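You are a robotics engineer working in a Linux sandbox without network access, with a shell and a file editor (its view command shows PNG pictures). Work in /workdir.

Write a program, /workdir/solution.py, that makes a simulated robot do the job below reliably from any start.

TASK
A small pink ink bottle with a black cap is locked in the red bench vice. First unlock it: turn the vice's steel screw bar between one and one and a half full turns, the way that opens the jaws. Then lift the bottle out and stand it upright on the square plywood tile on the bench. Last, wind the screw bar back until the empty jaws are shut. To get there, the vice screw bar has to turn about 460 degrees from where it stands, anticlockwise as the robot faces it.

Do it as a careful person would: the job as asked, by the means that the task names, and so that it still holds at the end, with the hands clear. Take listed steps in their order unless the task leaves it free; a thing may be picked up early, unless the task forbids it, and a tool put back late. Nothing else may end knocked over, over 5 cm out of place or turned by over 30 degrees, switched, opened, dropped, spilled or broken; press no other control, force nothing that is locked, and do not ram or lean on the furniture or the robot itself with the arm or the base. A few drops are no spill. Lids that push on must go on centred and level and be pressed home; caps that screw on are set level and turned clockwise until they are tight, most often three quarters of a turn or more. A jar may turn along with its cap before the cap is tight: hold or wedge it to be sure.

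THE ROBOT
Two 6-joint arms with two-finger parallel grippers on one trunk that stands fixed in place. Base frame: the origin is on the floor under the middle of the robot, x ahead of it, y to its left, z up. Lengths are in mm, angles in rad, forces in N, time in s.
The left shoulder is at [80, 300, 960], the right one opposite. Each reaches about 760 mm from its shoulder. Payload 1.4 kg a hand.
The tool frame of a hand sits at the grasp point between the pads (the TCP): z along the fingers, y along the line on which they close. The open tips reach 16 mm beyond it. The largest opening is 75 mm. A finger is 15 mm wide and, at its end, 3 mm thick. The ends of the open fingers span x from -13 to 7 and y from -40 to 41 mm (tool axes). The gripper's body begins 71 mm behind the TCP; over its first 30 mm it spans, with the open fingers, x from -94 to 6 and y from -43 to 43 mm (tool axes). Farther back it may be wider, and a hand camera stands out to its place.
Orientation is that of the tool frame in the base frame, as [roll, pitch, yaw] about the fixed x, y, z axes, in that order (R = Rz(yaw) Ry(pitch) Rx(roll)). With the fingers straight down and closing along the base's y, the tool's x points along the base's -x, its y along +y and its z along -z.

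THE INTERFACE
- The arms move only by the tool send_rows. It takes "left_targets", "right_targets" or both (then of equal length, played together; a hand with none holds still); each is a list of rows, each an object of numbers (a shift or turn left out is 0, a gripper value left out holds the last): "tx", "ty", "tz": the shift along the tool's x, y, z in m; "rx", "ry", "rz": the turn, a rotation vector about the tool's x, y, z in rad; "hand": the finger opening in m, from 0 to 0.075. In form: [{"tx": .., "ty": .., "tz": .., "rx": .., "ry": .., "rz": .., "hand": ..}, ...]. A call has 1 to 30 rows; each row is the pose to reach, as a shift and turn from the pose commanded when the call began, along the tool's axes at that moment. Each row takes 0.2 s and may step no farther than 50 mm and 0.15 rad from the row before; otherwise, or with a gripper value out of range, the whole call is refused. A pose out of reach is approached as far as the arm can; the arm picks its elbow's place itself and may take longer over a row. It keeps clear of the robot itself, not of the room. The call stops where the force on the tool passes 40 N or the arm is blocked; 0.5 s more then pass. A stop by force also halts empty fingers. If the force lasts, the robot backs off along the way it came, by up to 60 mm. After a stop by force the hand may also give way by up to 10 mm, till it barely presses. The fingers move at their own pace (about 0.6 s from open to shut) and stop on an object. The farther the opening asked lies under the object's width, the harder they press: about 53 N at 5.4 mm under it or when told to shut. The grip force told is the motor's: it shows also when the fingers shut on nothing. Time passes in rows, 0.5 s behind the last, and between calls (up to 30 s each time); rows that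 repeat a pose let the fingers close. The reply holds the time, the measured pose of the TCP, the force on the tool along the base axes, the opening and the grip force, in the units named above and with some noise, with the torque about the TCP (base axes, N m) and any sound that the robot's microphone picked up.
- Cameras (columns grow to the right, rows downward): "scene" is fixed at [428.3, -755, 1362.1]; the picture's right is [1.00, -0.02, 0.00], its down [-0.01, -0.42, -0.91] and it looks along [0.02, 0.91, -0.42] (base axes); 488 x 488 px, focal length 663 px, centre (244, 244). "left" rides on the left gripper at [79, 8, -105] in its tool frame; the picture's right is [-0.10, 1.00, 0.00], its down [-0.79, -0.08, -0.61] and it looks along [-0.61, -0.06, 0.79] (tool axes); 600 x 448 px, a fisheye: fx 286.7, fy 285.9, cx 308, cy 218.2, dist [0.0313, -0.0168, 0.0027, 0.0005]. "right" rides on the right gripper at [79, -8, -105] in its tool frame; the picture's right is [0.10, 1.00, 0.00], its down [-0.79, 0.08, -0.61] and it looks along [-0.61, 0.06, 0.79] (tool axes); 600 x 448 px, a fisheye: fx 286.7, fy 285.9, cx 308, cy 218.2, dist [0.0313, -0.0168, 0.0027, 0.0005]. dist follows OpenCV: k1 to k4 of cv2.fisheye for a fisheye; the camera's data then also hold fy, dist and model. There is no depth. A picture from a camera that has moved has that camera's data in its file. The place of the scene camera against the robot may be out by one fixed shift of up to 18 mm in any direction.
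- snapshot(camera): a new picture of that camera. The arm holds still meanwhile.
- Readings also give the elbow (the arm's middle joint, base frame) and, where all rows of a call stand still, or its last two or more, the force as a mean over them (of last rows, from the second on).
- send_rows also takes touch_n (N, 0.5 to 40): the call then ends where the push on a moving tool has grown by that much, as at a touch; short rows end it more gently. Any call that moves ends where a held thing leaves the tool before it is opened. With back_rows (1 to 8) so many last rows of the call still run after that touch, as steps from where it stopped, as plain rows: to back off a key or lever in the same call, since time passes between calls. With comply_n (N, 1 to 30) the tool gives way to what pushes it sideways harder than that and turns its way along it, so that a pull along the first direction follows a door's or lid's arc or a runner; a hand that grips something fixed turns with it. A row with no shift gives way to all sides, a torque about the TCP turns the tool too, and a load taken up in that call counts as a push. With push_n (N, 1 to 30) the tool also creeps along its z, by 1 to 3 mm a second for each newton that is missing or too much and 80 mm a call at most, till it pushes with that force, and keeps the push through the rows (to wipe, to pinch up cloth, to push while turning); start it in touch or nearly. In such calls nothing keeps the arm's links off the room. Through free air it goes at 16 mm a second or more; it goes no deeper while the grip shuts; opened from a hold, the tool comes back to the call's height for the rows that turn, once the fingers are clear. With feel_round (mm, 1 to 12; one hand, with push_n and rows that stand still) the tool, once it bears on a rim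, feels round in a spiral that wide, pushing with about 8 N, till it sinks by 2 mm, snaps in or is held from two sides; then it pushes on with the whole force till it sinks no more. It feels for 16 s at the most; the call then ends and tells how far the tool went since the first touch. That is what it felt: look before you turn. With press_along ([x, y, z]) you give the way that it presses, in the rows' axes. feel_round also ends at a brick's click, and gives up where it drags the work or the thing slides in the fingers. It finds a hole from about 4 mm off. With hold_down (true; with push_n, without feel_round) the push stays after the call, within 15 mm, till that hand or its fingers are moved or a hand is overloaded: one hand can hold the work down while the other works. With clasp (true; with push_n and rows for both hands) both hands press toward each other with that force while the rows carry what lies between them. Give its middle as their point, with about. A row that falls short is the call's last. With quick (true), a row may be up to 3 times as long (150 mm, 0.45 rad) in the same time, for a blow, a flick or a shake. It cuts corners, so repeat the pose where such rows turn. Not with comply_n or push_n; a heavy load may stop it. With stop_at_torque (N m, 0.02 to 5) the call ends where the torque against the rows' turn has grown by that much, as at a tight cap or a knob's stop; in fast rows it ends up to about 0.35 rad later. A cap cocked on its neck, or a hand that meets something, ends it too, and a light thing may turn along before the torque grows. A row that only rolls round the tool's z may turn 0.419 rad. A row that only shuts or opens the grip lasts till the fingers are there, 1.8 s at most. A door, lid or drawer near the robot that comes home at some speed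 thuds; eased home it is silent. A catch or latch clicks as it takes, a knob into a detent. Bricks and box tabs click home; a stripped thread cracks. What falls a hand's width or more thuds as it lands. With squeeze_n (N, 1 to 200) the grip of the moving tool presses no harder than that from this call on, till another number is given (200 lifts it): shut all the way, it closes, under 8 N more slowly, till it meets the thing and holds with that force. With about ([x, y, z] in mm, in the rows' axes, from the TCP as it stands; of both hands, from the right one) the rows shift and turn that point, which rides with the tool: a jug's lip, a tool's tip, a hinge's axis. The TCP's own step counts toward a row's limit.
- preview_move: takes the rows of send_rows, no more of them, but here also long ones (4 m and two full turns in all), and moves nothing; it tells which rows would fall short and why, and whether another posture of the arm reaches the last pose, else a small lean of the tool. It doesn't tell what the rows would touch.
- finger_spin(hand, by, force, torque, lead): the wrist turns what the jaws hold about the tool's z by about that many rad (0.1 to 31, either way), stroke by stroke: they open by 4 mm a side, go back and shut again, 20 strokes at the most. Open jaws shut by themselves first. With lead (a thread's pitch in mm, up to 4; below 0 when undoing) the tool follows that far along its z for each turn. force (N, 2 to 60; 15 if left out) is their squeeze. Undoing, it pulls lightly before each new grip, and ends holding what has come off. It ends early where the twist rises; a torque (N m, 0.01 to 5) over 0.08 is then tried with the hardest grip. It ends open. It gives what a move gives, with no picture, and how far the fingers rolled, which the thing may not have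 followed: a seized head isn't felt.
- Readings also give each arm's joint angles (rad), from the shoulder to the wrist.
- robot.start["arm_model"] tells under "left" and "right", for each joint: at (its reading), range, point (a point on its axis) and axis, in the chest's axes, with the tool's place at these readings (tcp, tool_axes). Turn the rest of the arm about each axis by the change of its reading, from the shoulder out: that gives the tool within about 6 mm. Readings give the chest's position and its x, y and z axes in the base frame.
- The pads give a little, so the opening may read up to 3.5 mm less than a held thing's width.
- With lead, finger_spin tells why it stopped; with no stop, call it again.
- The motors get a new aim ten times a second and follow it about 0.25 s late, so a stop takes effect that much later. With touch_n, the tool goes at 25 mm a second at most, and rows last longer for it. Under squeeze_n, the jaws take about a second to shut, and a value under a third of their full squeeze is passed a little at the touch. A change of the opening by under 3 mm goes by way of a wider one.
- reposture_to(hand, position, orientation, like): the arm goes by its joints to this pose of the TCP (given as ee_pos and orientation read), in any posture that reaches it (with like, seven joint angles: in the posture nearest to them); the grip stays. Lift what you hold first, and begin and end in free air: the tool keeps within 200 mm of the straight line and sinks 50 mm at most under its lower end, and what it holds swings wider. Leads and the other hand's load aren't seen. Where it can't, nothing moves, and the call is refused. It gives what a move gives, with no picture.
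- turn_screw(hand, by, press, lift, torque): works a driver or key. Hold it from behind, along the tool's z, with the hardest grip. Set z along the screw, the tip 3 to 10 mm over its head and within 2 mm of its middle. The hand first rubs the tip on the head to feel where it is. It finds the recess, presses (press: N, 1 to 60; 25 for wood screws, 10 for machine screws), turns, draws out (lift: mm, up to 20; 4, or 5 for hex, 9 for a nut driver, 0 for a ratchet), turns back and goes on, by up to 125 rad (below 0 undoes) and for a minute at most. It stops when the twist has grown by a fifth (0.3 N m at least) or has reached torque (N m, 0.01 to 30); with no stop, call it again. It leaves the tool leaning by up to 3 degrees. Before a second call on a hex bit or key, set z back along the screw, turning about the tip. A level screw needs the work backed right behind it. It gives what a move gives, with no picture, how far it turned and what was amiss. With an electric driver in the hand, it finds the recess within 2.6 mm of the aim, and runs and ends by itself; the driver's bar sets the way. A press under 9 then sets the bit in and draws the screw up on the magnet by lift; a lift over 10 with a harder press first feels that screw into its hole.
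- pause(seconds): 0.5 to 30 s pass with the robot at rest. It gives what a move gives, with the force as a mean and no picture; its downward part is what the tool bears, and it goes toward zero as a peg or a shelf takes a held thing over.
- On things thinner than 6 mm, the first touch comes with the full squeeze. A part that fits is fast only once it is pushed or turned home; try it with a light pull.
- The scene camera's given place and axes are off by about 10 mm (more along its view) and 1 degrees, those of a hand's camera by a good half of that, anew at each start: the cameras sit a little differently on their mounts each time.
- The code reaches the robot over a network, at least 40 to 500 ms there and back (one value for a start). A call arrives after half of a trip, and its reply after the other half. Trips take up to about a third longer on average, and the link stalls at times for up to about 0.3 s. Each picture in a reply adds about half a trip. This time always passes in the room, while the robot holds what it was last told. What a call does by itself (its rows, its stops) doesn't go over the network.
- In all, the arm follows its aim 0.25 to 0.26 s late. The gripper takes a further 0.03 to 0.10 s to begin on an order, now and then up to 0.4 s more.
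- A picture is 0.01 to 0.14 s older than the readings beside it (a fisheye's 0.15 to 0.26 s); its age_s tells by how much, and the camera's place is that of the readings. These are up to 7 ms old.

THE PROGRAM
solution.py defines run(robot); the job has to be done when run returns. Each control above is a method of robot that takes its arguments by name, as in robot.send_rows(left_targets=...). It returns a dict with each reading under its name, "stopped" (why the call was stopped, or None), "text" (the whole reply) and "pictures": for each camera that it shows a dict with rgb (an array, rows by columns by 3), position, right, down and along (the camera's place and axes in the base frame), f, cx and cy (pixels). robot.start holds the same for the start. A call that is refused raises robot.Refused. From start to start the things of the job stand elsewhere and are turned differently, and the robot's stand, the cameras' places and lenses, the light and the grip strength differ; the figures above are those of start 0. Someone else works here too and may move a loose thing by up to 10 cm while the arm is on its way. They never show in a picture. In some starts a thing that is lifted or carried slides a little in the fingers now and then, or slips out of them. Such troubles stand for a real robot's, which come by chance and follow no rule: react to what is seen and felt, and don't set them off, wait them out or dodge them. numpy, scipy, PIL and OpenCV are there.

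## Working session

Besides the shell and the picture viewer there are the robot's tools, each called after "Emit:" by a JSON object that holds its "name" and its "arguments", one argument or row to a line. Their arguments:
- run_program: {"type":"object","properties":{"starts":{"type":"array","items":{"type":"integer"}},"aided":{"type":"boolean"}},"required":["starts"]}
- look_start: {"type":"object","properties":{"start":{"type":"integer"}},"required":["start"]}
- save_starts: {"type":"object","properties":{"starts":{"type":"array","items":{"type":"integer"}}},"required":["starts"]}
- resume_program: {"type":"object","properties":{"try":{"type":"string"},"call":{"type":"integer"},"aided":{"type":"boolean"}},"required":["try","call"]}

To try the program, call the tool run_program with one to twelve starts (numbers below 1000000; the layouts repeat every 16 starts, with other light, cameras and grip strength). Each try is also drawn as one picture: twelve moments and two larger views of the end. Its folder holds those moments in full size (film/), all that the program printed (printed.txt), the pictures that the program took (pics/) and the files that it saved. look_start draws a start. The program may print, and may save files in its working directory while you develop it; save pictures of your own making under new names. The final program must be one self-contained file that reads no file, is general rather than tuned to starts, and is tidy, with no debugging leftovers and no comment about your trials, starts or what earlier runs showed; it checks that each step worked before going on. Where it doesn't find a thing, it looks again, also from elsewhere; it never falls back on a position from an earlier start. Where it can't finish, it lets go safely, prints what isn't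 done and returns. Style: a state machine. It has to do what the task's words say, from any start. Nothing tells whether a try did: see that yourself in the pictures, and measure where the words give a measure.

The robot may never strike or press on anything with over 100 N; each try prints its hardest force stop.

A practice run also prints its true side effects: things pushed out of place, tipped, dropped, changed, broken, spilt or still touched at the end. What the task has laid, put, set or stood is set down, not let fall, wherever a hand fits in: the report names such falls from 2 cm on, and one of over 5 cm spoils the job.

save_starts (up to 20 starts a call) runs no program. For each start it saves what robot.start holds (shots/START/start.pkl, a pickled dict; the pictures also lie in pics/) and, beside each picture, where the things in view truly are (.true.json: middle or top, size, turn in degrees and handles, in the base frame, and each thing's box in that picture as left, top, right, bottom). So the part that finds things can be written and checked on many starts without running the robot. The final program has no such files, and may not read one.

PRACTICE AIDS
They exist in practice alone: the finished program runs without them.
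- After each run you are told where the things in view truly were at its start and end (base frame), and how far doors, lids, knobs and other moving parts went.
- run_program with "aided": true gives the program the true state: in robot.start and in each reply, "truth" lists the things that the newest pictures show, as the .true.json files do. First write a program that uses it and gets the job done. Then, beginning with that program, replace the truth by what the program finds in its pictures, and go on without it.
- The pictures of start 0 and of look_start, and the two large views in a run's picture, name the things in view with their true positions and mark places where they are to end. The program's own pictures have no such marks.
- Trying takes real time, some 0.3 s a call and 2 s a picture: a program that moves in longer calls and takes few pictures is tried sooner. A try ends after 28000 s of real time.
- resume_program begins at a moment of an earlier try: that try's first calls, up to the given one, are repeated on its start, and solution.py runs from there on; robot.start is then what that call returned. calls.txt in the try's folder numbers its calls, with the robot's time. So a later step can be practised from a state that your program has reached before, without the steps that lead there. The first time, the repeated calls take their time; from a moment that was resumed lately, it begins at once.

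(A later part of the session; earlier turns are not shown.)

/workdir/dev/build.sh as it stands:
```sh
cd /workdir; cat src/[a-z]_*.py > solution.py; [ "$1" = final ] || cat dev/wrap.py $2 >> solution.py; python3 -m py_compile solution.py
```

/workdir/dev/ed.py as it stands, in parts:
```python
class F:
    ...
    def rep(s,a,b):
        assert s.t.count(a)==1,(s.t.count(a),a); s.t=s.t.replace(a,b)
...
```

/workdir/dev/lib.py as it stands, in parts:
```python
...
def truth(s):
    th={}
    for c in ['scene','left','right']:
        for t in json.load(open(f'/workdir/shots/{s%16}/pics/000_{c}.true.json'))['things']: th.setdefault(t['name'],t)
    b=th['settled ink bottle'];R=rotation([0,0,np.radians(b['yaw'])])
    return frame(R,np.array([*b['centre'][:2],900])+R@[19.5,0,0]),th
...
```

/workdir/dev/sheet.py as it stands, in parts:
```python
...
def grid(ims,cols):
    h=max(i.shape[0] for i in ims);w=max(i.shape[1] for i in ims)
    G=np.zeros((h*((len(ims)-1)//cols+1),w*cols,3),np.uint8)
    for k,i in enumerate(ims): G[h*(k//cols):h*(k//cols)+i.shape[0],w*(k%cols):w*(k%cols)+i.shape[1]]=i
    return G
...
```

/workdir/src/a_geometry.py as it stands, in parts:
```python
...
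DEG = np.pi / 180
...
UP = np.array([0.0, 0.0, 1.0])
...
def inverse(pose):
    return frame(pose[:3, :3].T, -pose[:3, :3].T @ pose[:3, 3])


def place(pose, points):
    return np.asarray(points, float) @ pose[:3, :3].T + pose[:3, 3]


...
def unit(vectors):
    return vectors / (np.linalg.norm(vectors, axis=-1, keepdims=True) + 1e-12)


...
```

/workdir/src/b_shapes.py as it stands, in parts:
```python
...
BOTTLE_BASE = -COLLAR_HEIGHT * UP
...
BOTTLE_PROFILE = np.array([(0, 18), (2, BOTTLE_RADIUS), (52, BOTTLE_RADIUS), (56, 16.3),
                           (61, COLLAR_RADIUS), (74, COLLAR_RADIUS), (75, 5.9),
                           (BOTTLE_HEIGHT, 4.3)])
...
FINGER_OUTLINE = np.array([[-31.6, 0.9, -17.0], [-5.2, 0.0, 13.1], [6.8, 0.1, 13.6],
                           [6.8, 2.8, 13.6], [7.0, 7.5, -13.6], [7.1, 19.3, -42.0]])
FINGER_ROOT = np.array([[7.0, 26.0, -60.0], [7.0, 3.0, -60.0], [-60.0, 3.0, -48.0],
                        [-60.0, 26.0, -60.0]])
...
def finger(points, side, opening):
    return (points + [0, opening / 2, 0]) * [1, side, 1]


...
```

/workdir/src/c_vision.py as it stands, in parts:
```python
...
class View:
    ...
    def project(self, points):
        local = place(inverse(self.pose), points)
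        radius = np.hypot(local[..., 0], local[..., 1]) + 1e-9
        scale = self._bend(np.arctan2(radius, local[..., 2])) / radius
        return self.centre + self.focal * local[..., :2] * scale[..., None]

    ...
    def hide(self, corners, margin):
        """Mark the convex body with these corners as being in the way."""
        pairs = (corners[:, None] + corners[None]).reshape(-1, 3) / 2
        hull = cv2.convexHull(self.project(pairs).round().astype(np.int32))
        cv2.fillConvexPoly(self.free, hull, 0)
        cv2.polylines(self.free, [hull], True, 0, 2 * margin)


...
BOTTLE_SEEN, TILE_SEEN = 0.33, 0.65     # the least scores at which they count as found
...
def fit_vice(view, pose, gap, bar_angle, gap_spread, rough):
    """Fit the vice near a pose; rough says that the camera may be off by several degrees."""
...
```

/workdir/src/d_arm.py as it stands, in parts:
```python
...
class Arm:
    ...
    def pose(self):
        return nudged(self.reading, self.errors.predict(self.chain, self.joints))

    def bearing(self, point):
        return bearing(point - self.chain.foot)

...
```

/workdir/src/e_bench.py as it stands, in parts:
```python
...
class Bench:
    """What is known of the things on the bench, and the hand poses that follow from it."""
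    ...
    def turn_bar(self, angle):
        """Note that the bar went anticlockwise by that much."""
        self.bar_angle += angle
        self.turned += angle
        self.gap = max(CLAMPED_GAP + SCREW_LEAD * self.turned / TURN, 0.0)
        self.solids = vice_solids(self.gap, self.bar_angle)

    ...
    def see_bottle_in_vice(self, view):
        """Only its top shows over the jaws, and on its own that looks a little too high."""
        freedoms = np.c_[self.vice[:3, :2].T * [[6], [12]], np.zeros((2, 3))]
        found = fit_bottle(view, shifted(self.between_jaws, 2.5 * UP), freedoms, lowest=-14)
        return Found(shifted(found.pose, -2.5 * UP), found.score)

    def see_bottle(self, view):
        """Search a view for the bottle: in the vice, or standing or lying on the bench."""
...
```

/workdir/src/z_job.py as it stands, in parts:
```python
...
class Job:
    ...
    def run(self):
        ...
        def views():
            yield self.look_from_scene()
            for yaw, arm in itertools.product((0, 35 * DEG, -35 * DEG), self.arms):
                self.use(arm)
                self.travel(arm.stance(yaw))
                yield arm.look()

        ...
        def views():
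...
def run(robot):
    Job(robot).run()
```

```bash
cd /workdir && cat src/a_geometry.py src/b_shapes.py src/d_arm.py
```

```text
"""Unlock the bench vice, stand its ink bottle on the plywood tile, wind the vice shut.

The arms' readings are degrees and millimetres off, so the hands are placed by sight:
a solid model of the vice is fitted to the hand pictures, and each fit teaches a model
of the arm's error. A hand grips the screw bar at its hub and turns it with the wrist,
half a turn at a time. The bottle is carried by the collar of its cap, and changes
hands on the bench where one arm can't reach both the vice and the tile.
Job, at the end of the file, is the state machine.

Poses are 4 x 4 matrices in the base frame. Lengths are in mm, angles in rad.
"""
import itertools
from collections import Counter, namedtuple

import cv2
import numpy as np
from scipy.spatial import ConvexHull
from scipy.spatial.transform import Rotation

DEG = np.pi / 180
TURN = 2 * np.pi
UP = np.array([0.0, 0.0, 1.0])


# ---------------------------------------------------------------- geometry

def rotation(vector):
    return cv2.Rodrigues(np.array(vector, float))[0]


def rotation_vector(matrix):
    return Rotation.from_matrix(matrix).as_rotvec()


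def frame(axes, origin):
    pose = np.eye(4)
    pose[:3, :3] = axes
    pose[:3, 3] = origin
    return pose


def inverse(pose):
    return frame(pose[:3, :3].T, -pose[:3, :3].T @ pose[:3, 3])


def place(pose, points):
    return np.asarray(points, float) @ pose[:3, :3].T + pose[:3, 3]


def shifted(pose, shift):
    return frame(pose[:3, :3], pose[:3, 3] + shift)


def nudged(pose, twist):
    """The pose shifted by twist[:3] and turned about its own origin by twist[3:]."""
    return frame(rotation(twist[3:6]) @ pose[:3, :3], pose[:3, 3] + twist[:3])


def twist_between(start, end):
    return np.r_[end[:3, 3] - start[:3, 3], rotation_vector(end[:3, :3] @ start[:3, :3].T)]


def steps_between(start, end, step):
    """Poses on the straight way to the end, at most that far apart; 1 rad counts as 270 mm."""
    twist = twist_between(start, end)
    count = int(max(np.linalg.norm(twist[:3]), 270 * np.linalg.norm(twist[3:])) / step) + 1
    return [nudged(start, twist * (i + 1) / count) for i in range(count)]


def unit(vectors):
    return vectors / (np.linalg.norm(vectors, axis=-1, keepdims=True) + 1e-12)


def heading(yaw):
    return np.array([np.cos(yaw), np.sin(yaw), 0.0])


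def bearing(vector):
    return np.arctan2(vector[1], vector[0])


def wrapped(angle, period=TURN):
    return (angle + period / 2) % period - period / 2


def hand_axes(yaw, pitch, roll=0.0):
    """Fingers pointing along yaw and pitch below level; at roll 0 the camera is underneath."""
    along = np.cos(pitch) * heading(yaw) - np.sin(pitch) * UP
    across = heading(yaw + TURN / 4)
    return np.c_[np.cross(across, along), across, along] @ rotation([0, 0, roll])


# ---------------------------------------------------------------- shapes

BENCH_HEIGHT = 900.0
TILE_SIDE, TILE_HEIGHT = 90.0, 9.0

# The vice's frame lies on the bench under the fixed jaw's face; x points away from the bar.
BAR_AHEAD = 73.5        # from the moving jaw's face to the plane in which the bar turns
SCREW_HEIGHT = 46.0
BAR_HALF_LENGTH, BAR_RADIUS, HUB_RADIUS = 80.0, 5.0, 14.4
SCREW_LEAD = 6.0        # jaw travel for one turn
JAW_TOP = 124.7
BENCH_EDGE, BENCH_END = -40.0, -250.0   # the vice is bolted on near the front right corner
SLIDE_TOP = 62.0        # the bottle stands on the slide

# The bottle's frame lies in the middle of the cap's collar, where it is gripped; z is up.
BOTTLE_RADIUS, BOTTLE_HEIGHT = 19.3, 95.0
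COLLAR_RADIUS, COLLAR_HEIGHT = 10.1, 68.0
BOTTLE_BASE = -COLLAR_HEIGHT * UP
LABEL_FOOT, LABEL_TOP, CAP_FOOT = 11.3, 50.7, 61.8
BOTTLE_PROFILE = np.array([(0, 18), (2, BOTTLE_RADIUS), (52, BOTTLE_RADIUS), (56, 16.3),
                           (61, COLLAR_RADIUS), (74, COLLAR_RADIUS), (75, 5.9),
                           (BOTTLE_HEIGHT, 4.3)])
CLAMPED_GAP = 39.0

# A finger's outline as its camera sees it: tool x, distance from the pad, tool z.
FINGER_OUTLINE = np.array([[-31.6, 0.9, -17.0], [-5.2, 0.0, 13.1], [6.8, 0.1, 13.6],
                           [6.8, 2.8, 13.6], [7.0, 7.5, -13.6], [7.1, 19.3, -42.0]])
FINGER_ROOT = np.array([[7.0, 26.0, -60.0], [7.0, 3.0, -60.0], [-60.0, 3.0, -48.0],
                        [-60.0, 26.0, -60.0]])

NOTHING, RED, OTHER = range(3)


class Solid:
    """A convex body spanned by two rings with equally many corners."""

    def __init__(self, ring_a, ring_b, colour, slides=False):
        ring_a, ring_b = np.asarray(ring_a, float), np.asarray(ring_b, float)
        self.colour, self.slides = colour, slides
        self.corners = np.vstack([ring_a, ring_b])
        self.planes = np.unique(ConvexHull(self.corners).equations.round(6), axis=0)
        starts = np.vstack([ring_a, ring_b, ring_a])
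        ends = np.vstack([np.roll(ring_a, 1, 0), np.roll(ring_b, 1, 0), ring_b])
        points, tangents = [], []
        for start, end in zip(starts, ends):
            count = int(np.linalg.norm(end - start) / 3.5) + 1
            points.append(start + np.outer((np.arange(count) + 0.5) / count, end - start))
            tangents.append(np.tile(unit(end - start), (count, 1)))
        self.points, self.tangents = np.vstack(points), np.vstack(tangents)


def cone(start, end, start_radius, end_radius, colour, slides=False):
    axis = unit(np.subtract(end, start))
    first = unit(np.cross(axis, [0.6, 0.5, 0.3]))
    angles = np.arange(20) * TURN / 20
    ring = np.outer(np.cos(angles), first) + np.outer(np.sin(angles), np.cross(axis, first))
    return Solid(start + start_radius * ring, end + end_radius * ring, colour, slides)


def box_corners(*ranges):
    return np.array(list(itertools.product(*ranges)), float)


def bar_direction(angle):
    """Angle 0 points to the right of one who faces the vice, and it grows anticlockwise."""
    return np.array([0.0, -np.cos(angle), np.sin(angle)])


def bar_middle(gap):
    return np.array([-gap - BAR_AHEAD, 0.0, SCREW_HEIGHT])


def vice_solids(gap, bar_angle):
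    def prism(profile, half_width, colour, slides=False):
        profile = [(-gap - x if slides else x, z) for x, z in profile]
        rings = [[(x, y, z) for x, z in profile] for y in (-half_width, half_width)]
        return Solid(*rings, colour, slides)

    def oblong(x0, x1, z0, z1):
        return [(x0, z0), (x1, z0), (x1, z1), (x0, z1)]

    corners = [(103.1, 66.3, 0), (11.5, 66.3, 0), (11.5, -66.3, 0), (103.1, -66.3, 0)]
    foot = np.array([corner + 18.1 * heading((side + step / 4) * TURN / 4)
                     for side, corner in enumerate(corners) for step in range(5)])
    hub, half_bar = bar_middle(gap), BAR_HALF_LENGTH * bar_direction(bar_angle)
    solids = [
        Solid(foot, foot + 12.2 * UP, RED),
        prism([(10.7, 12.2), (116.9, 12.2), (116.9, 66.7), (61.5, 74.7), (10.7, 74.7)], 37.6, RED),
        prism([(10.7, 74.7), (61.5, 74.7), (37.4, 103.1), (10.7, 103.1)], 37.6, RED),
        prism(oblong(10.7, 37.4, 103.1, JAW_TOP), 37.6, RED),
        prism([(8, 30.7), (55.5, 30.7), (55.5, 70.4), (41, 98.2), (8, 98.2)], 35.7, RED, True),
        prism([(8, 98.2), (41, 98.2), (34.3, JAW_TOP), (8, JAW_TOP)], 35.7, RED, True),
        prism(oblong(-gap - 8, 10.7, 28.1, SLIDE_TOP), 21.1, OTHER),
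        cone(hub + [18, 0, 0], hub - [14, 0, 0], HUB_RADIUS, HUB_RADIUS, OTHER, True),
        cone(hub - half_bar, hub + half_bar, BAR_RADIUS, BAR_RADIUS, OTHER, True)]
    for slides in (False, True):
        solids += [prism(oblong(8.3, 25.2, 97.9, JAW_TOP), 70.9, RED, slides),
                   prism(oblong(0, 8.3, 102.3, 124.4), 71.6, OTHER, slides)]
    return solids


def block(xs, ys, zs):
    return Solid(*(box_corners(xs, ys, [z]) for z in zs), OTHER)


BENCH_TOP = block((BENCH_EDGE - 4, 800), (-1200, 1200), (-100, 0))
TILE = block(*[(-TILE_SIDE / 2, TILE_SIDE / 2)] * 2, (-TILE_HEIGHT, 0))
BOTTLE_BODY = cone(BOTTLE_BASE, -8 * UP, BOTTLE_RADIUS, BOTTLE_RADIUS, OTHER)
BOTTLE_CAP = cone(-8 * UP, BOTTLE_BASE + BOTTLE_HEIGHT * UP, COLLAR_RADIUS, 6, OTHER)


def cast(solids, origin, rays):
    """Distance and colour of what each ray meets first."""
    nearest, colours = np.full(len(rays), np.inf), np.full(len(rays), NOTHING)
    for solid in solids:
        slope = rays @ solid.planes[:, :3].T + 1e-12
        crossing = -(solid.planes @ np.r_[origin, 1]) / slope
        enter = np.where(slope < 0, crossing, -np.inf).max(1)
        leave = np.where(slope > 0, crossing, np.inf).min(1)
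        hit = (enter > 0) & (enter < leave) & (enter < nearest)
        nearest[hit], colours[hit] = enter[hit], solid.colour
    return nearest, colours


def distance_to(solids, points):
    """A lower bound of each point's distance from the solids."""
    return np.min([(points @ s.planes[:, :3].T + s.planes[:, 3]).max(1) for s in solids], axis=0)


def finger(points, side, opening):
    return (points + [0, opening / 2, 0]) * [1, side, 1]


def finger_points(opening):
    """Points along the outer edges of both fingers."""
    edges = np.vstack([np.linspace([x, 3, 16], [root, 19.3, -42], 7)
                       for x, root in ((7, 7), (-5, -54))])
    return np.vstack([finger(edges, side, opening) for side in (1, -1)])


# Points on the gripper's body, the wrist, the camera's stalk and the camera, in the tool frame.
HAND_POINTS = np.vstack([
    box_corners((-94, -44, 6), (-43, -20, 0, 20, 43), (-100, -85, -71)),
    box_corners((-78, -10), (-34, 0, 34), (-200, -165, -130)),
    np.linspace([0, 0, -107], [80, 0, -107], 9),
    box_corners((80, 102), (-18, 0, 18), (-118, -98))])


# ---------------------------------------------------------------- moving

class Trouble(Exception):
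    """A step did not work."""


class Chain:
    """Kinematics of one arm, as its motors read."""

    def __init__(self, start, side):
        model, chest = start["arm_model"][side], np.array(start["chest position"])
        limits = np.array(model["range"])
        self.used = np.flatnonzero(limits[:, 1] > limits[:, 0])
        self.low, self.high = limits[self.used].T
        self.rest = np.array(model["at"])[self.used]
        self.points = np.array(model["point"])[self.used] + chest
        self.axes = unit(np.array(model["axis"])[self.used])
        self.tool = frame(Rotation.from_matrix(np.array(model["tool_axes"]).T).as_matrix(),
                          model["tcp"] + chest)
        self.foot = self.points[0] * [1, 1, 0]
        upper_arm, forearm = unit(np.diff(self.points[1:4], axis=0))
        self.low[2] = self.rest[2] - np.arccos(upper_arm @ forearm) + 0.2  # elbow not straight

    def forward(self, joints):
        """The tool's pose and its Jacobian."""
        motion, axes, points = np.eye(4), [], []
        for axis, point, angle in zip(self.axes, self.points, joints - self.rest):
            axes.append(motion[:3, :3] @ axis)
            points.append(place(motion, point))
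            turn = rotation(axis * angle)
            motion = motion @ frame(turn, point - turn @ point)
        pose = motion @ self.tool
        return pose, np.c_[np.cross(axes, pose[:3, 3] - points), axes].T

    def solve(self, pose, joints=None):
        """Joint angles that come nearest to a pose, and whether they reach it."""
        if joints is None:
            swing = bearing(place(pose, [-44, 0, -166]) - self.foot) * self.axes[0, 2]
            joints = np.array([swing, 0.6, 1.6, 0, TURN / 4, 0])
        weights = np.array([1, 1, 1, 300, 300, 300.0])
        for _ in range(16):
            reached, jacobian = self.forward(joints)
            miss, jacobian = weights * twist_between(reached, pose), weights[:, None] * jacobian
            if np.linalg.norm(miss) < 0.3:
                return joints, True
            step = np.linalg.solve(jacobian.T @ jacobian + 50 * np.eye(6), jacobian.T @ miss)
            joints = np.clip(joints + step / max(1, 2 * np.abs(step).max()), self.low, self.high)
        return joints, False


class ArmErrors:
    """How far the hands truly lie from their readings: a Gaussian process fed by pictures.

    It has an offset for each joint, a shift of each arm and tool, an error of the vice's
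    assumed pose that both arms share, and a remainder that changes with the posture.
    """

    JOINT_SPREAD = np.array([1, 1.3, 1.3, 3, 2, 3.5]) * DEG
    LOCAL_SPREAD = np.array([1.5, 1.5, 2, 0.25 * DEG, 0.25 * DEG, 0.25 * DEG])
    NOISE = np.array([0.4, 0.4, 0.4, 0.1 * DEG, 0.1 * DEG, 0.1 * DEG])

    def __init__(self):
        self.sightings = []

    def _describe(self, chain, joints):
        pose, jacobian = chain.forward(joints)
        jacobian[:3] -= chain.forward(chain.rest)[1][:3]
        own = np.hstack([jacobian * self.JOINT_SPREAD, 3 * np.eye(6, 3),
                         np.kron(np.diag([2, 0.3 * DEG]), pose[:3, :3])])
        shared = np.c_[np.eye(6, 3) * [30, 30, 8],
                       3 * DEG * np.r_[np.cross(UP, pose[:3, 3]), UP]]
        return chain, joints, own, shared

    def _covariance(self, first, second):
        total = first[3] @ second[3].T
        if first[0] is second[0]:
            nearness = np.exp(-np.linalg.norm(first[1] - second[1]))
            total = total + first[2] @ second[2].T + nearness * np.diag(self.LOCAL_SPREAD ** 2)
        return total

    def learn(self, chain, joints, error, noise):
        self.sightings.append((self._describe(chain, joints), error, noise))
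        gram = np.block([[self._covariance(a, b) + (a is b) * (noise + np.diag(self.NOISE ** 2))
                          for b, _, _ in self.sightings] for a, _, noise in self.sightings])
        self.weights = np.linalg.solve(gram, np.concatenate([s[1] for s in self.sightings]))

    def predict(self, chain, joints):
        if not self.sightings:
            return np.zeros(6)
        here = self._describe(chain, joints)
        return np.hstack([self._covariance(here, s[0]) for s in self.sightings]) @ self.weights

    def knows(self, chain):
        return any(description[0] is chain for description, _, _ in self.sightings)


class Arm:
    """One arm and its camera. Poses given to it and told by it are true ones."""

    WIDE = 75.0
    STICTION = np.array([3, 10, 6, 4, 3, 2]) / 1000   # a joint trails its command by about this
    MOST_LEAD = np.array([15, 35, 30, 40, 30, 30]) / 1000

    def __init__(self, robot, side, errors):
        self.robot, self.side, self.errors = robot, side, errors
        self.chain = Chain(robot.start, side)
        self._read(robot.start)
        self.command = self.reading
        self.nominal_mount = inverse(self.reading) @ View(robot.start["pictures"][side]).pose
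        self.mount = self.nominal_mount
        self.load = None    # the bottle's pose in the tool frame while it is held
        self.stops = 0

    def _read(self, reply):
        def value(name):
            return np.array(reply[f"{self.side}_{name}"])

        self.reading = frame(Rotation.from_euler("xyz", value("orientation")).as_matrix(),
                             value("ee_pos"))
        self.joints = value("joint angles")[self.chain.used]
        self.opening = float(value("finger_gap"))

    @property
    def pose(self):
        return nudged(self.reading, self.errors.predict(self.chain, self.joints))

    def bearing(self, point):
        return bearing(point - self.chain.foot)

    def distance(self, point):
        return np.hypot(*(point - self.chain.foot)[:2])

    def stance(self, yaw):
        """A pose drawn back and high, from which the arm can swing anywhere."""
        return frame(hand_axes(yaw, 58 * DEG),
                     self.chain.foot + 310 * heading(yaw) + (BENCH_HEIGHT + 230) * UP)

    def _posture(self, pose):
        """The tool's and the joints' readings with the tool truly at a pose, and its reach."""
        joints, reached = self.chain.solve(
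            nudged(pose, -self.errors.predict(self.chain, self.joints)))
        for _ in range(2):
            reading = nudged(pose, -self.errors.predict(self.chain, joints))
            joints, reached = self.chain.solve(reading, joints)
        return reading, joints, reached

    def reaches(self, pose, margin=0.03):
        _, joints, reached = self._posture(pose)
        return reached and np.minimum(joints - self.chain.low,
                                      self.chain.high - joints).min() > margin

    def way(self, start, end):
        """Poses that lead to the end: straight if the arm can, else with joints turning evenly."""
        poses = steps_between(start, end, 30)
        if all(self.reaches(pose, 0) for pose in poses):
            return poses
        passed = np.linspace(self._posture(start)[1], self._posture(end)[1], len(poses) + 1)
        return [nudged(self.chain.forward(joints)[0], self.errors.predict(self.chain, joints))
                for joints in passed[1:]]

    def _send(self, commands, opening=None):
        """Play commanded poses, one a row, and tell whether all of them were played."""
        for first in range(0, len(commands), 30):
            batch, rows = commands[first:first + 30], []
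            for command in batch:
                change = twist_between(np.eye(4), inverse(self.command) @ command)
                values = np.r_[change[:3] / 1000, change[3:]].tolist()
                rows.append(dict(zip(("tx", "ty", "tz", "rx", "ry", "rz"), values)))
                if opening is not None:
                    rows[-1]["hand"] = opening / 1000
            reply = self.robot.send_rows(**{f"{self.side}_targets": rows})
            self._read(reply)
            if reply["stopped"] or any("out of reach" in name for name in reply):
                self._halt(reply)
                return False
            self.command = batch[-1]
        return True

    def _halt(self, reply):
        """After rows that were cut short, make the present pose the commanded one."""
        self.command = self.reading
        if reply["stopped"]:
            self.stops += 1
        else:
            self._read(self.robot.reposture_to(
                hand=self.side, position=reply[f"{self.side}_ee_pos"],
                orientation=reply[f"{self.side}_orientation"],
                like=reply[f"{self.side}_joint angles"]))

    def _glide(self, goals, step, opening=None):
        commands = [self.command]
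        for goal in goals:
            commands += steps_between(commands[-1], goal, step)
        return self._send(commands[1:] + commands[-1:], opening)

    def move(self, *poses, step=20.0, opening=None):
        """Go through the poses in straight lines, step mm a row."""
        return self._glide([self._posture(pose)[0] for pose in poses], step, opening)

    def carry(self, poses):
        """Go through the poses bit by bit, making up for sag; tell whether the grip held."""
        opening = self.opening
        for first in range(0, len(poses), 2):
            sag = np.clip(self.command[2, 3] - self.reading[2, 3], 0, 12)
            leg = [shifted(pose, sag * UP) if self.reaches(shifted(pose, sag * UP), 0) else pose
                   for pose in poses[first:first + 2]]
            if not self.move(*leg, step=25) or self.opening < opening - 3:
                return False
        return True

    def roll(self, angle, step=0.35):
        """Turn the hand about its fingers' axis, step rad a row; tell how far it went."""
        start, parts = self.reading, np.linspace(0, angle, int(abs(angle) / step) + 2)
        commands = [self.command @ frame(rotation(part * UP), 0) for part in parts[1:]]
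        self._send(commands + commands[-1:])
        return angle + wrapped(bearing((inverse(start) @ self.reading)[:3, 0]) - angle)

    def settle(self, pose, tolerance=1.8):
        """Make up for what friction and sag leave between the tool and a pose close by."""
        goal = self._posture(pose)[0]
        for _ in range(3):
            miss = twist_between(self.reading, goal)
            if not tolerance < np.linalg.norm(miss[:3]) < 30:
                return
            jacobian = self.chain.forward(self.joints)[1]
            way = np.clip(np.linalg.solve(jacobian, miss) / 0.003, -1, 1)
            lead = np.linalg.solve(jacobian, twist_between(self.reading, self.command))
            lead += way * np.maximum(self.STICTION - np.sign(way) * lead, 0)
            self._glide([nudged(goal, jacobian @ np.clip(lead, -self.MOST_LEAD, self.MOST_LEAD))], 6)

    def sink(self, depth):
        """Go down until the tool no longer follows, and ease off; tell whether it came to that."""
        for step in range(int(depth / 7) + 3):
            height = self.reading[2, 3]
            moved = self._glide([shifted(self.command, -7 * UP)], 3)
            if not moved or (step > 2 and height - self.reading[2, 3] < 2):
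                self._glide([self.reading], 6)
                return True
        return False

    def grip(self, opening):
        self._send([self.command] * 4, opening)

    def picture(self):
        """A new picture, its pose being the camera's in the tool frame."""
        view = View(self.robot.snapshot(camera=self.side)["pictures"][self.side])
        self.reading = view.pose @ inverse(self.nominal_mount)
        view.pose = self.mount
        return view

    def look(self):
        """A new picture, with the hand itself masked."""
        view = self.picture()
        for side in (1, -1):
            view.hide(finger(np.vstack([FINGER_OUTLINE, FINGER_ROOT]), side, self.opening), 5)
        width = max(45, self.opening / 2 + 28)
        view.hide(box_corners((-90, 7), (-width, width), (-100, -55)), 5)
        view.pose = self.pose @ self.mount
        return view

    def learn(self, camera, covariance):
        """Take in where the camera truly is; covariance is that of a twist about the camera."""
        tool = camera @ inverse(self.mount)
        lever = np.eye(6)
        lever[:3, 3:] = np.cross(np.eye(3), tool[:3, 3] - camera[:3, 3]).T
        self.errors.learn(self.chain, self.joints, twist_between(self.reading, tool),
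                          lever @ covariance @ lever.T)
```

```bash
cd /workdir && cat dev/wrap.py dev/t_tip.py dev/t_tile.py dev/noshut.py dev/ed.py dev/seq.sh dev/held.sh dev/show.sh dev/ly.py dev/sheet.py; ls runs | tail -30
```

```text
# ---- development only: record every call
import pickle as _pickle, time as _time
class _Recorder:
    def __init__(self, robot):
        self._robot = robot; self.start = self.last = robot.start; self.Refused = robot.Refused
        self.log = [('start', {}, robot.start)]
    def __getattr__(self, name):
        def call(**k):
            r = getattr(self._robot, name)(**k); self.log.append((name, k, r))
            if 'time_s' in r: self.last = r
            odd = {a: b for a, b in r.items() if not a.startswith(('left_', 'right_', 'chest', 'stops so')) and 'allow a turn' not in a and a not in ('text', 'truth', 'pictures', 'time_s', 'taken') and b}
            if odd: print(f'  !![{len(self.log) - 1}]', str(odd)[:220])
            elif name == 'snapshot': print(f'  [{len(self.log) - 1}{k["camera"][0]}]', *[(t['name'][-6:], t['centre'], t.get('tilt')) for t in r.get('truth', []) if t['name'][-4:] in ('tile', 'ttle')])
            return r
        return call
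def _spy(owner, name, show):
    f = owner[name] if isinstance(owner, dict) else getattr(owner, name)
    def g(*a, **k):
        r = f(*a, **k); t = show(r, *a)
        if t: print('     ', name, *t)
        return r
    g.__name__ = name
    owner.update({name: g}) if isinstance(owner, dict) else setattr(owner, name, g)
def _state(name):
    f = getattr(Job, name)
    def g(self):
        print('==', name, 't', self.robot.last['time_s'], 'cpu', round(_time.process_time()), self.bench and ('turned', round(self.bench.turned / DEG)), self.arm and self.arm.side)
        return f(self)
    g.__name__ = name; setattr(Job, name, g)
_D = np.array([1, 1, 1, DEG, DEG, DEG])
def _P(p): return None if p is None else (p[:3, 3].round(1).tolist(), 'yaw', round(bearing(p[:3, 2]) / DEG), 'pitch', round(-np.arcsin(np.clip(p[2, 2], -1, 1)) / DEG, 1).item())
def _L(B): return None if B is None else (B[:3, 3].round(1).tolist(), 'pitch', round(np.arctan2(-B[2, 2], -B[0, 2]) / DEG), 'roll', round(B[1, 2] / DEG))
for _n in 'find_vice survey unlock check_unlocked find_bottle find_tile plan pick lift carry check_tile aim set_down check_placed shut check_shut finish'.split():
    if hasattr(Job, _n): _state(_n)
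_spy(globals(), 'fit_vice', lambda r, v, pose, *a: (r.matched, round(r.share, 2), 'gap', round(r.gap, 1), (twist_between(v.pose, pose @ inverse(r.pose) @ v.pose) / _D).round(1)))
_spy(globals(), 'find_tile', lambda r, *a: (round(float(r.score), 2), r.pose is not None and r.pose[:3, 3].round()))
_spy(Bench, 'see_bottle', lambda r, *a: (round(float(r.score), 2), _P(r.pose)))
_spy(Bench, 'grasp', lambda r, b, arm, *a: (arm.side, r and _P(r.pose)))
_spy(Bench, 'stand', lambda r, b, arm, *a: (arm.side, r and (_P(r.pose), r.short)))
_spy(Job, 'bar_surprise', lambda r, *a: (r and round(r / DEG),))
_spy(Job, 'still_held', lambda r, j: (j.arm.opening, _L(j.arm.load)))
_spy(Arm, 'settle', lambda r, a, pose, *_: ((twist_between(pose, a.pose) / _D).round(1), 'z', a.pose[2, 3].round(1)))
_spy(Arm, 'grip', lambda r, a, o: o == 0 and (a.opening, _P(a.pose)))
_spy(Arm, 'roll', lambda r, a, t, *_: a.opening < 40 and (round(t / DEG), round(r / DEG), a.opening, a.robot.last[a.side + '_moment']))
_spy(Arm, 'sink', lambda r, a, d: (r, _P(a.pose), 'base', a.load is not None and place(a.pose @ a.load, BOTTLE_BASE).round(1)))
_tiles = []
def _st(r, b, view, around, span):
    _tiles.append(dict(i=len(_R[0].log) - 1, pose=view.pose, free=np.packbits(view.free > 0.5), vice=b.vice, tile=b.tile, around=around, span=span, score=r.score))
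_spy(Bench, 'see_tile', _st)
_spy(Bench, 'route', lambda r, b, arm, goal: (lambda c: c < 25 and (len(r), round(c)))(b.clearance(r, np.vstack([HAND_POINTS, finger_points(arm.opening)]), b.bottle)))
_R = []
_run = run
def run(robot):
    np.set_printoptions(suppress=True, linewidth=200, precision=2)
    r = _Recorder(robot); _R.append(r)
    try: _run(r)
    finally:
        if not hasattr(type(robot), 'replay'): _pickle.dump(r.log, open('log.pkl', 'wb')); _pickle.dump(_tiles, open('tiles.pkl', 'wb')); print(' ' * 3000)
_tips = [(0, 0, 40), (0, 0, -40)]
_armed = [1]
_am = Job.aim
def _a(self):
    if not (_tips and _armed): return _am(self)
    _armed.pop(); t = _tips.pop(0); print('TEST tip', t); arm = self.arm
    spot = self.bench.tile[:3, 3] + self.bench.vice[:3, :3] @ [105, 20 * np.sign(t[2]), -9]
    goal = self.bench.stand(arm, arm.load, spot, 10).pose
    arm.carry(self.bench.way_over(arm, goal))
    axes = rotation(t[2] * DEG * heading(bearing(goal[:3, 2]))) @ goal[:3, :3]
    p = holding(axes, place(arm.load, BOTTLE_BASE), spot + 18 * UP)
    arm.move(shifted(p, 15 * UP), p, step=10); arm.grip(75); arm.grip(75)
    self.bench.bottle = arm.pose @ arm.load; arm.load = None
    arm.move(backed(arm.pose, 40, 60))
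    return self.find_bottle
_a.__name__ = 'aim'; Job.aim = _a
def _again(self):
    if not _tips: return None
    _armed.append(1); self.allowance = 0
    return self.plan
Job.shut = _again
Job.shut = lambda self: None
_shifts = [(0, 90), (70, 0), (-60, 30), (0, -50), (45, 45)]
_pk = Job.pick
def _p(self):
    r = _pk(self)
    if _shifts and _armed:
        _armed.pop(); s = _shifts.pop(0); print('TEST shift', s)
        self.bench.tile = shifted(self.bench.tile, np.r_[s, 0])
    return r
_p.__name__ = 'pick'; Job.pick = _p
_armed = [1]
def _again(self):
    if not _shifts: return None
    _armed.append(1); self.allowance = 0; self.lost_tile = False
    return self.plan
Job.shut = _again
class Counter(dict):
    def __getitem__(self, k): return 0 if len(_R[0].log) < 700 else 99
Job.shut = lambda self: None
class F:
    def __init__(s,n):
        import glob; s.p=glob.glob(f'/workdir/src/{n}_*.py')[0] if len(n)==1 else n; s.t=open(s.p).read()
    def __enter__(s): return s
    def __exit__(s,e,*a):
        if e is None: open(s.p,'w').write(s.t)
    def rep(s,a,b):
        assert s.t.count(a)==1,(s.t.count(a),a); s.t=s.t.replace(a,b)
    def cut(s,a,b,new):
        i=s.t.index(a); j=s.t.index(b,i) if b else len(s.t); s.t=s.t[:i]+new+s.t[j:]
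for r in /workdir/runs/$1*; do echo "$(basename $r): $(grep -a '^==\|^Stopped\|!!' $r/printed.txt | awk '{print ($1=="==")?$2:($1=="Stopped:")?$0:$1}' | uniq -c | awk '{n=$1; $1=""; printf "%s%s", $0, (n>1?"*"n:"")}' | sed 's/find_vice survey //; s/check_/c_/g; s/find_/f_/g')"; done
for r in /workdir/runs/$1*; do echo "$(basename $r): $(grep -a 'still_held\|== pick' $r/printed.txt | sed "s/== pick.*/|/; s/ *still_held //; s/'pitch', /p/; s/'roll', /r/; s/[][(),]//g" | awk '{ if ($1=="|") printf " || "; else printf "[%.0f x%.0f z%.0f %s] ", $1,$2,$4,$5 }')"; done
# show.sh RUN [from-state]
sed -n "/== ${2:-find_bottle}/,\$p" /workdir/runs/$1/printed.txt | grep -v '^ *$' | sed "s/'//g; s/, / /g; s/\.0\b//g" | cut -c1-150
from lib import *
import sys,data
run=sys.argv[1]; V=pickle.load(open(f'/workdir/runs/{run}/tiles.pkl','rb'))[0]['vice']; b=Bench(V); b.turn_bar(458*DEG)
Vt=truth(int(run.split('start')[1]))[0]
vs=data.views(run,sys.argv[2])
for i in map(int,sys.argv[3:]):
    v,T,l,tr=vs[i]; v.pose=T@v.pose
    for rough in (True,False):
        f=fit_vice(v,V,b.gap,b.bar_angle,0.3,rough)
        if f.share>0.6: v.pose=V@inverse(f.pose)@v.pose
    r=b.see_bottle(v); B=Vt@inverse(V)@r.pose
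    print(i,round(f.share,2),round(r.score,2),place(B,-20.5*UP),round(bearing(B[:3,2])/DEG),B[2,2].round(2),tr['bottle']['centre'])
import pickle,sys,cv2,numpy as np
def pics(run):
    L=pickle.load(open(f'/workdir/runs/{run}/log.pkl','rb'))
    return [(i,c,p) for i,(n,k,r) in enumerate(L) if n=='snapshot' for c,p in r['pictures'].items()]
def grid(ims,cols):
    h=max(i.shape[0] for i in ims);w=max(i.shape[1] for i in ims)
    G=np.zeros((h*((len(ims)-1)//cols+1),w*cols,3),np.uint8)
    for k,i in enumerate(ims): G[h*(k//cols):h*(k//cols)+i.shape[0],w*(k%cols):w*(k%cols)+i.shape[1]]=i
    return G
if __name__=='__main__':
    ims=[]
    sel=list(map(int,sys.argv[2:]))
    for i,c,p in pics(sys.argv[1]):
        if c=='scene' or (sel and i not in sel): continue
        im=p['rgb'][::-1,::-1,::-1].copy(); cv2.putText(im,f'{i}{c[0]}',(5,25),0,0.8,(0,255,0),2); ims.append(im)
    cv2.imwrite('z.png',grid(ims,3))
010_start31
011_start0
011_start13
011_start22
011_start24
012_start0
012_start1
012_start13
012_start2
012_start24
012_start5
013_start1
013_start10
013_start11
013_start14
013_start15
013_start2
013_start28
013_start3
013_start4
013_start6
013_start7
013_start9
014_start32
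014_start33
015_start15
015_start3
016_start20
016_start4
016_start7
```

```bash
cd /workdir/dev && python3 - <<'E'
from ed import F
with F('e') as f:
    f.rep("""        if found.score < BOTTLE_SEEN:
            return self.see_bottle_in_vice(view)
""","""        in_vice = self.see_bottle_in_vice(view)
        if found.score < BOTTLE_SEEN or in_vice.score > max(found.score - 0.2, BOTTLE_SEEN):
            return in_vice
""")
E
cd .. && sh dev/build.sh dev dev/t_tip.py && echo ok
```

```text
ok
```

Emit:
{"name": "run_program", "arguments": {
  "starts": [4,7,20],
  "aided": true
}}

```text
start 4: the program ran to its end; ended at 134 s after 94 calls; force stops 0; side effects: ink settled tipped; picture: runs/017_start4/film.png
truly, at the start (base frame, mm): vice screw bar middle [574.0, 79.0, 946.0], turned to 2340.0 degrees (shut 0.0, open 200.0); settled ink bottle middle [638.0, 143.0, 1010.0], turned 45.0 degrees; plywood tile middle [491.0, 364.0, 904.0], turned 143.0 degrees; new ball bearing middle [408.0, 521.0, 906.0], turned -45.0 degrees; vice jaw middle [627.0, 132.0, 970.0], slid to 39.0 (shut 0.0, open 80.0); damp filament spool middle [704.0, -577.0, 932.0], turned -135.0 degrees
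truly, at the end (base frame, mm): vice screw bar middle [569.0, 74.0, 946.0], turned to 2800.3 degrees (shut 0.0, open 200.0); settled ink bottle middle [569.0, 396.0, 919.0], turned 19.0 degrees; plywood tile middle [491.0, 364.0, 904.0], turned 143.0 degrees; new ball bearing middle [408.0, 521.0, 906.0], turned -45.0 degrees; vice jaw middle [621.0, 127.0, 970.0], slid to 46.7 (shut 0.0, open 80.0); damp filament spool middle [704.0, -577.0, 932.0], turned -135.0 degrees
truly, parts that move: vice screw bar turns from 0 (shut) to 200 (open) degrees: 2340 at the start, 2340 to 2800.3 on the way, 2800.3 at the end; vice jaw slides from 0 (shut) to 80 (open) mm: 39 at the start, 39 to 46.7 on the way, 46.7 at the end

start 7: the program ran to its end; ended at 161 s after 98 calls; force stops 0; side effects: ink settled tipped; picture: runs/017_start7/film.png
truly, at the start (base frame, mm): vice screw bar middle [609.0, 114.0, 946.0], turned to 2340.0 degrees (shut 0.0, open 200.0); settled ink bottle middle [674.0, 179.0, 1010.0], turned 45.0 degrees; plywood tile middle [494.0, 456.0, 904.0], turned -146.0 degrees; new ball bearing middle [455.0, 569.0, 906.0], turned -45.0 degrees; vice jaw middle [662.0, 167.0, 970.0], slid to 39.0 (shut 0.0, open 80.0); damp filament spool middle [740.0, -542.0, 932.0], turned -135.0 degrees
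truly, at the end (base frame, mm): vice screw bar middle [604.0, 109.0, 946.0], turned to 2800.6 degrees (shut 0.0, open 200.0); settled ink bottle middle [582.0, 495.0, 919.0], turned 37.0 degrees; plywood tile middle [494.0, 456.0, 904.0], turned -146.0 degrees; new ball bearing middle [455.0, 569.0, 906.0], turned -45.0 degrees; vice jaw middle [657.0, 162.0, 970.0], slid to 46.7 (shut 0.0, open 80.0); damp filament spool middle [740.0, -542.0, 932.0], turned -135.0 degrees; resin beaker middle [379.0, -832.0, 970.0], turned -135.0 degrees
truly, parts that move: vice screw bar turns from 0 (shut) to 200 (open) degrees: 2340 at the start, 2340 to 2800.6 on the way, 2800.6 at the end; vice jaw slides from 0 (shut) to 80 (open) mm: 39 at the start, 39 to 46.7 on the way, 46.7 at the end

start 20: the program ran to its end; ended at 135 s after 93 calls; force stops 0; side effects: ink settled tipped; picture: runs/017_start20/film.png
truly, at the start (base frame, mm): vice screw bar middle [574.0, 79.0, 946.0], turned to 2340.0 degrees (shut 0.0, open 200.0); settled ink bottle middle [638.0, 143.0, 1010.0], turned 45.0 degrees; plywood tile middle [491.0, 364.0, 904.0], turned 143.0 degrees; new ball bearing middle [408.0, 521.0, 906.0], turned -45.0 degrees; vice jaw middle [627.0, 132.0, 970.0], slid to 39.0 (shut 0.0, open 80.0); damp filament spool middle [704.0, -577.0, 932.0], turned -135.0 degrees
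truly, at the end (base frame, mm): vice screw bar middle [569.0, 74.0, 946.0], turned to 2800.3 degrees (shut 0.0, open 200.0); settled ink bottle middle [567.0, 396.0, 919.0], turned 16.0 degrees; plywood tile middle [491.0, 364.0, 904.0], turned 143.0 degrees; new ball bearing middle [408.0, 521.0, 906.0], turned -45.0 degrees; vice jaw middle [621.0, 127.0, 970.0], slid to 46.7 (shut 0.0, open 80.0)
truly, parts that move: vice screw bar turns from 0 (shut) to 200 (open) degrees: 2340 at the start, 2340 to 2800.3 on the way, 2800.3 at the end; vice jaw slides from 0 (shut) to 80 (open) mm: 39 at the start, 39 to 46.7 on the way, 46.7 at the end
```

```bash
cd /workdir && for s in 4 7 20; do echo "--- $s"; sed -n '/TEST tip/,$p' runs/017_start$s/printed.txt | grep -v '^ *$' | sed "s/'//g; s/, / /g; s/\.0\b//g" | cut -c1-170 | head -40; done
```

```text
--- 4
TEST tip (0 0 40)
      stand left (([518 450.3 971.2] yaw 18 pitch 25.1) 4)
== find_bottle t 122.8 cpu 14 (turned 459) left
  [88l] (bottle [569 396 919] 90) (d tile [491 364 904] 0)
      fit_vice 421 0.97 gap 46.7 [-1.1  0.4 -2.8 -0.2 -0.2 -0.1]
      see_bottle 0.55 ([565.3 381.2 906.8] yaw -70 pitch -0.1)
== find_tile t 125.5 cpu 15 (turned 459) left
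  [90l] (bottle [569 396 919] 90) (d tile [491 364 904] 0)
      fit_vice 266 0.93 gap 46.7 [-1.8  2.3 -2.9 -0.2 -0.2  0. ]
      find_tile 1.12 [466. 364. 909.]
== plan t 127.6 cpu 16 (turned 459) left
      grasp left None
      grasp right None
      stand left (([459.4 362.7 981.1] yaw 9 pitch 29) 4)
      stand right (([443.3 327.1 983] yaw 59 pitch 11.5) 19)
Stopped: the bottle or the tile is out of reach. Not done: stand the bottle on the tile; shut the vice.
  !![92] {left hand out of reach approached as far as the arm can: row 2 (row 2: joint 4 at its end (1 is at the shoulder); short by 9 mm and 0 rad)}
--- 7
TEST tip (0 0 40)
      stand left (([524.6 557 971.1] yaw 29 pitch 22.9) 4)
== find_bottle t 147.8 cpu 17 (turned 459) left
  [92l] (bottle [582 495 919] 90) (d tile [494 456 904] 0)
      fit_vice 457 0.95 gap 46.8 [-1.8  0.1 -2.2 -0.3 -0.3 -0.1]
      see_bottle 0.43 ([591.6 501.6 906.1] yaw -54 pitch 0.1)
== find_tile t 150.7 cpu 18 (turned 459) left
  [94l] (bottle [582 495 919] 90) (d tile [494 456 904] 0)
      fit_vice 420 0.91 gap 46.8 [-0.8  2.2 -2.7 -0.2 -0.2 -0. ]
      find_tile 1.12 [478. 473. 909.]
== plan t 153.1 cpu 19 (turned 459) left
      grasp left None
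      grasp right None
      stand left (([471.8 470.7 981.1] yaw 23 pitch 29) 4)
      stand right None
Stopped: the bottle or the tile is out of reach. Not done: stand the bottle on the tile; shut the vice.
  !![96] {left hand out of reach approached as far as the arm can: row 2 (row 2: joint 4 at its end (1 is at the shoulder); short by 10 mm and 0 rad)}
--- 20
TEST tip (0 0 40)
      stand left (([559.3 447.5 972.9] yaw 16 pitch 25.1) 4)
== find_bottle t 123.2 cpu 14 (turned 460) left
  [87l] (bottle [567 396 919] 90) (d tile [491 364 904] 0)
      fit_vice 435 0.98 gap 46.7 [-2.2 -0.6 -3.7 -0.3 -0.3  0. ]
      see_bottle 0.61 ([603.5 374.3 909] yaw -74 pitch -0.1)
== find_tile t 125.9 cpu 15 (turned 460) left
  [89l] (bottle [567 396 919] 90) (d tile [491 364 904] 0)
      fit_vice 308 0.94 gap 46.7 [-1.2  4.  -3.1 -0.3 -0.4 -0.1]
      find_tile 1.12 [506. 358. 909.]
== plan t 128.1 cpu 16 (turned 460) left
      grasp left None
      grasp right None
      stand left (([500.1 356.8 981.1] yaw 7 pitch 29) 4)
      stand right (([482.3 322.2 983] yaw 56 pitch 11.5) 19)
Stopped: the bottle or the tile is out of reach. Not done: stand the bottle on the tile; shut the vice.
  !![91] {left hand out of reach approached as far as the arm can: row 2 (row 2: joint 4 at its end (1 is at the shoulder); short by 9 mm and 0 rad)}
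```

```bash
cd /workdir/dev && cat lib.py data.py | head -80; python3 -c "
import pickle
L=pickle.load(open('/workdir/runs/017_start4/log.pkl','rb'))
print(L[0][2]['arm_model']['left']['range'])"
```

```text
import glob
exec(''.join(open(f).read() for f in sorted(glob.glob('/workdir/src/[a-y]_*.py'))))
np.set_printoptions(suppress=True,linewidth=200,precision=1)
import pickle,json,time
def truth(s):
    th={}
    for c in ['scene','left','right']:
        for t in json.load(open(f'/workdir/shots/{s%16}/pics/000_{c}.true.json'))['things']: th.setdefault(t['name'],t)
    b=th['settled ink bottle'];R=rotation([0,0,np.radians(b['yaw'])])
    return frame(R,np.array([*b['centre'][:2],900])+R@[19.5,0,0]),th
def tcpT(r,h): return frame(Rotation.from_euler('xyz',r[h+'_orientation']).as_matrix(),r[h+'_ee_pos'])
import pickle,numpy as np
def shots(run):
    L=pickle.load(open(f'/workdir/runs/{run}/log.pkl','rb'));last=L[0][2];out=[]
    for i,(n,k,r) in enumerate(L):
        if 'left_ee_pos' in r: last=r
        if n=='snapshot':
            for c,p in r['pictures'].items(): out.append((i,c,p,last))
    return L[0][2],out
def views(run,h):
    """views with pose = camera in the tool frame, tool reading, last reply, truth"""
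    import lib
    L=pickle.load(open(f'/workdir/runs/{run}/log.pkl','rb'))
    st,S=shots(run); nom=lib.inverse(lib.tcpT(st,h))@lib.View(st['pictures'][h]).pose
    vs=[lib.View(p) for i,c,p,l in S if c==h][:2]
    for v in vs: v.pose=nom
    mount=lib.find_mount(vs,75); out={}
    for i,c,p,l in S:
        if c==h:
            v=lib.View(p); T=v.pose@lib.inverse(nom); v.pose=mount; v.raw=p['rgb']; out[i]=(v,T,l,{t['name'].split()[-1]:t for t in L[i][2].get('truth',[])})
    return out
[[-2.58309, 3.01942], [-1.53589, 2.05949], [0.0, 0.0], [0.03491, 3.05433], [-1.53589, 1.53589], [0.03491, 3.10669], [-2.05949, 2.05949]]
```

```bash
cd /workdir/dev && export OMP_NUM_THREADS=1 && cat > ly2.py <<'E'
from lib import *
import sys,data,sheet
ims=[]
for spec in sys.argv[1:]:
    run,side,*ids=spec.split(':')
    V=pickle.load(open(f'/workdir/runs/{run}/tiles.pkl','rb'))[0]['vice']; b=Bench(V); b.turn_bar(458*DEG)
    b.tile=pickle.load(open(f'/workdir/runs/{run}/tiles.pkl','rb'))[-1]['tile']
    Vt=truth(int(run.split('start')[1]))[0]
    vs=data.views(run,side)
    for i in map(int,ids):
        v,T,l,tr=vs[i]
        for s in (1,-1): v.hide(finger(np.vstack([FINGER_OUTLINE, FINGER_ROOT]), s, l[side+'_finger_gap']), 5)
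        v.pose=T@v.pose
        for rough in (True,False):
            f=fit_vice(v,V,b.gap,b.bar_angle,0.3,rough)
            if f.share>0.6: v.pose=V@inverse(f.pose)@v.pose
        r=b.see_bottle(v); B=Vt@inverse(V)@r.pose
        print(run,i,round(f.share,2),round(r.score,2),place(B,-20.5*UP),round(bearing(B[:3,2])/DEG),B[2,2].round(2),tr['bottle']['centre'],tr['bottle'].get('yaw'))
        c=v.project(place(r.pose,-20*UP)).round().astype(int); S=3; w=65
        im=cv2.getRectSubPix(v.raw,(2*w+1,2*w+1),tuple(map(float,c))); im=cv2.resize(im,None,fx=S,fy=S,interpolation=cv2.INTER_CUBIC)[...,::-1].copy()
        ax=r.pose[:3,2]; ac=unit(np.cross(ax,v.pose[:3,3]-r.pose[:3,3]))
        for h in np.arange(0,95,3):
            for s in (1,-1):
                p=(v.project(place(r.pose,BOTTLE_BASE+h*UP)+s*ac*np.interp(h,*BOTTLE_PROFILE.T))-c+w+0.5)*S
                cv2.circle(im,tuple(p.round().astype(int)),1,(0,255,0),-1)
        ims.append(im[::-1,::-1])
cv2.imwrite('z.png',sheet.grid(ims,3))
E
python3 ly2.py 017_start4:left:88:90 017_start7:left:92:94 017_start20:left:87:89
```

```text
017_start4 88 0.97 0.54 [580.7 397.  905.6] -71 0.0 [569.0, 396.0, 919.0] 19.0
017_start4 90 0.93 0.52 [581.4 398.5 907.5] -71 0.0 [569.0, 396.0, 919.0] 19.0
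017_start7 92 0.95 0.43 [593.3 500.8 905.4] -53 -0.0 [582.0, 495.0, 919.0] 37.0
017_start7 94 0.91 0.4 [594.2 501.9 906.9] -53 -0.0 [582.0, 495.0, 919.0] 37.0
017_start20 87 0.98 0.61 [576.9 396.8 907.5] -74 0.0 [567.0, 396.0, 919.0] 16.0
017_start20 89 0.94 0.58 [578.6 398.2 908.8] -74 0.0 [567.0, 396.0, 919.0] 16.0
```

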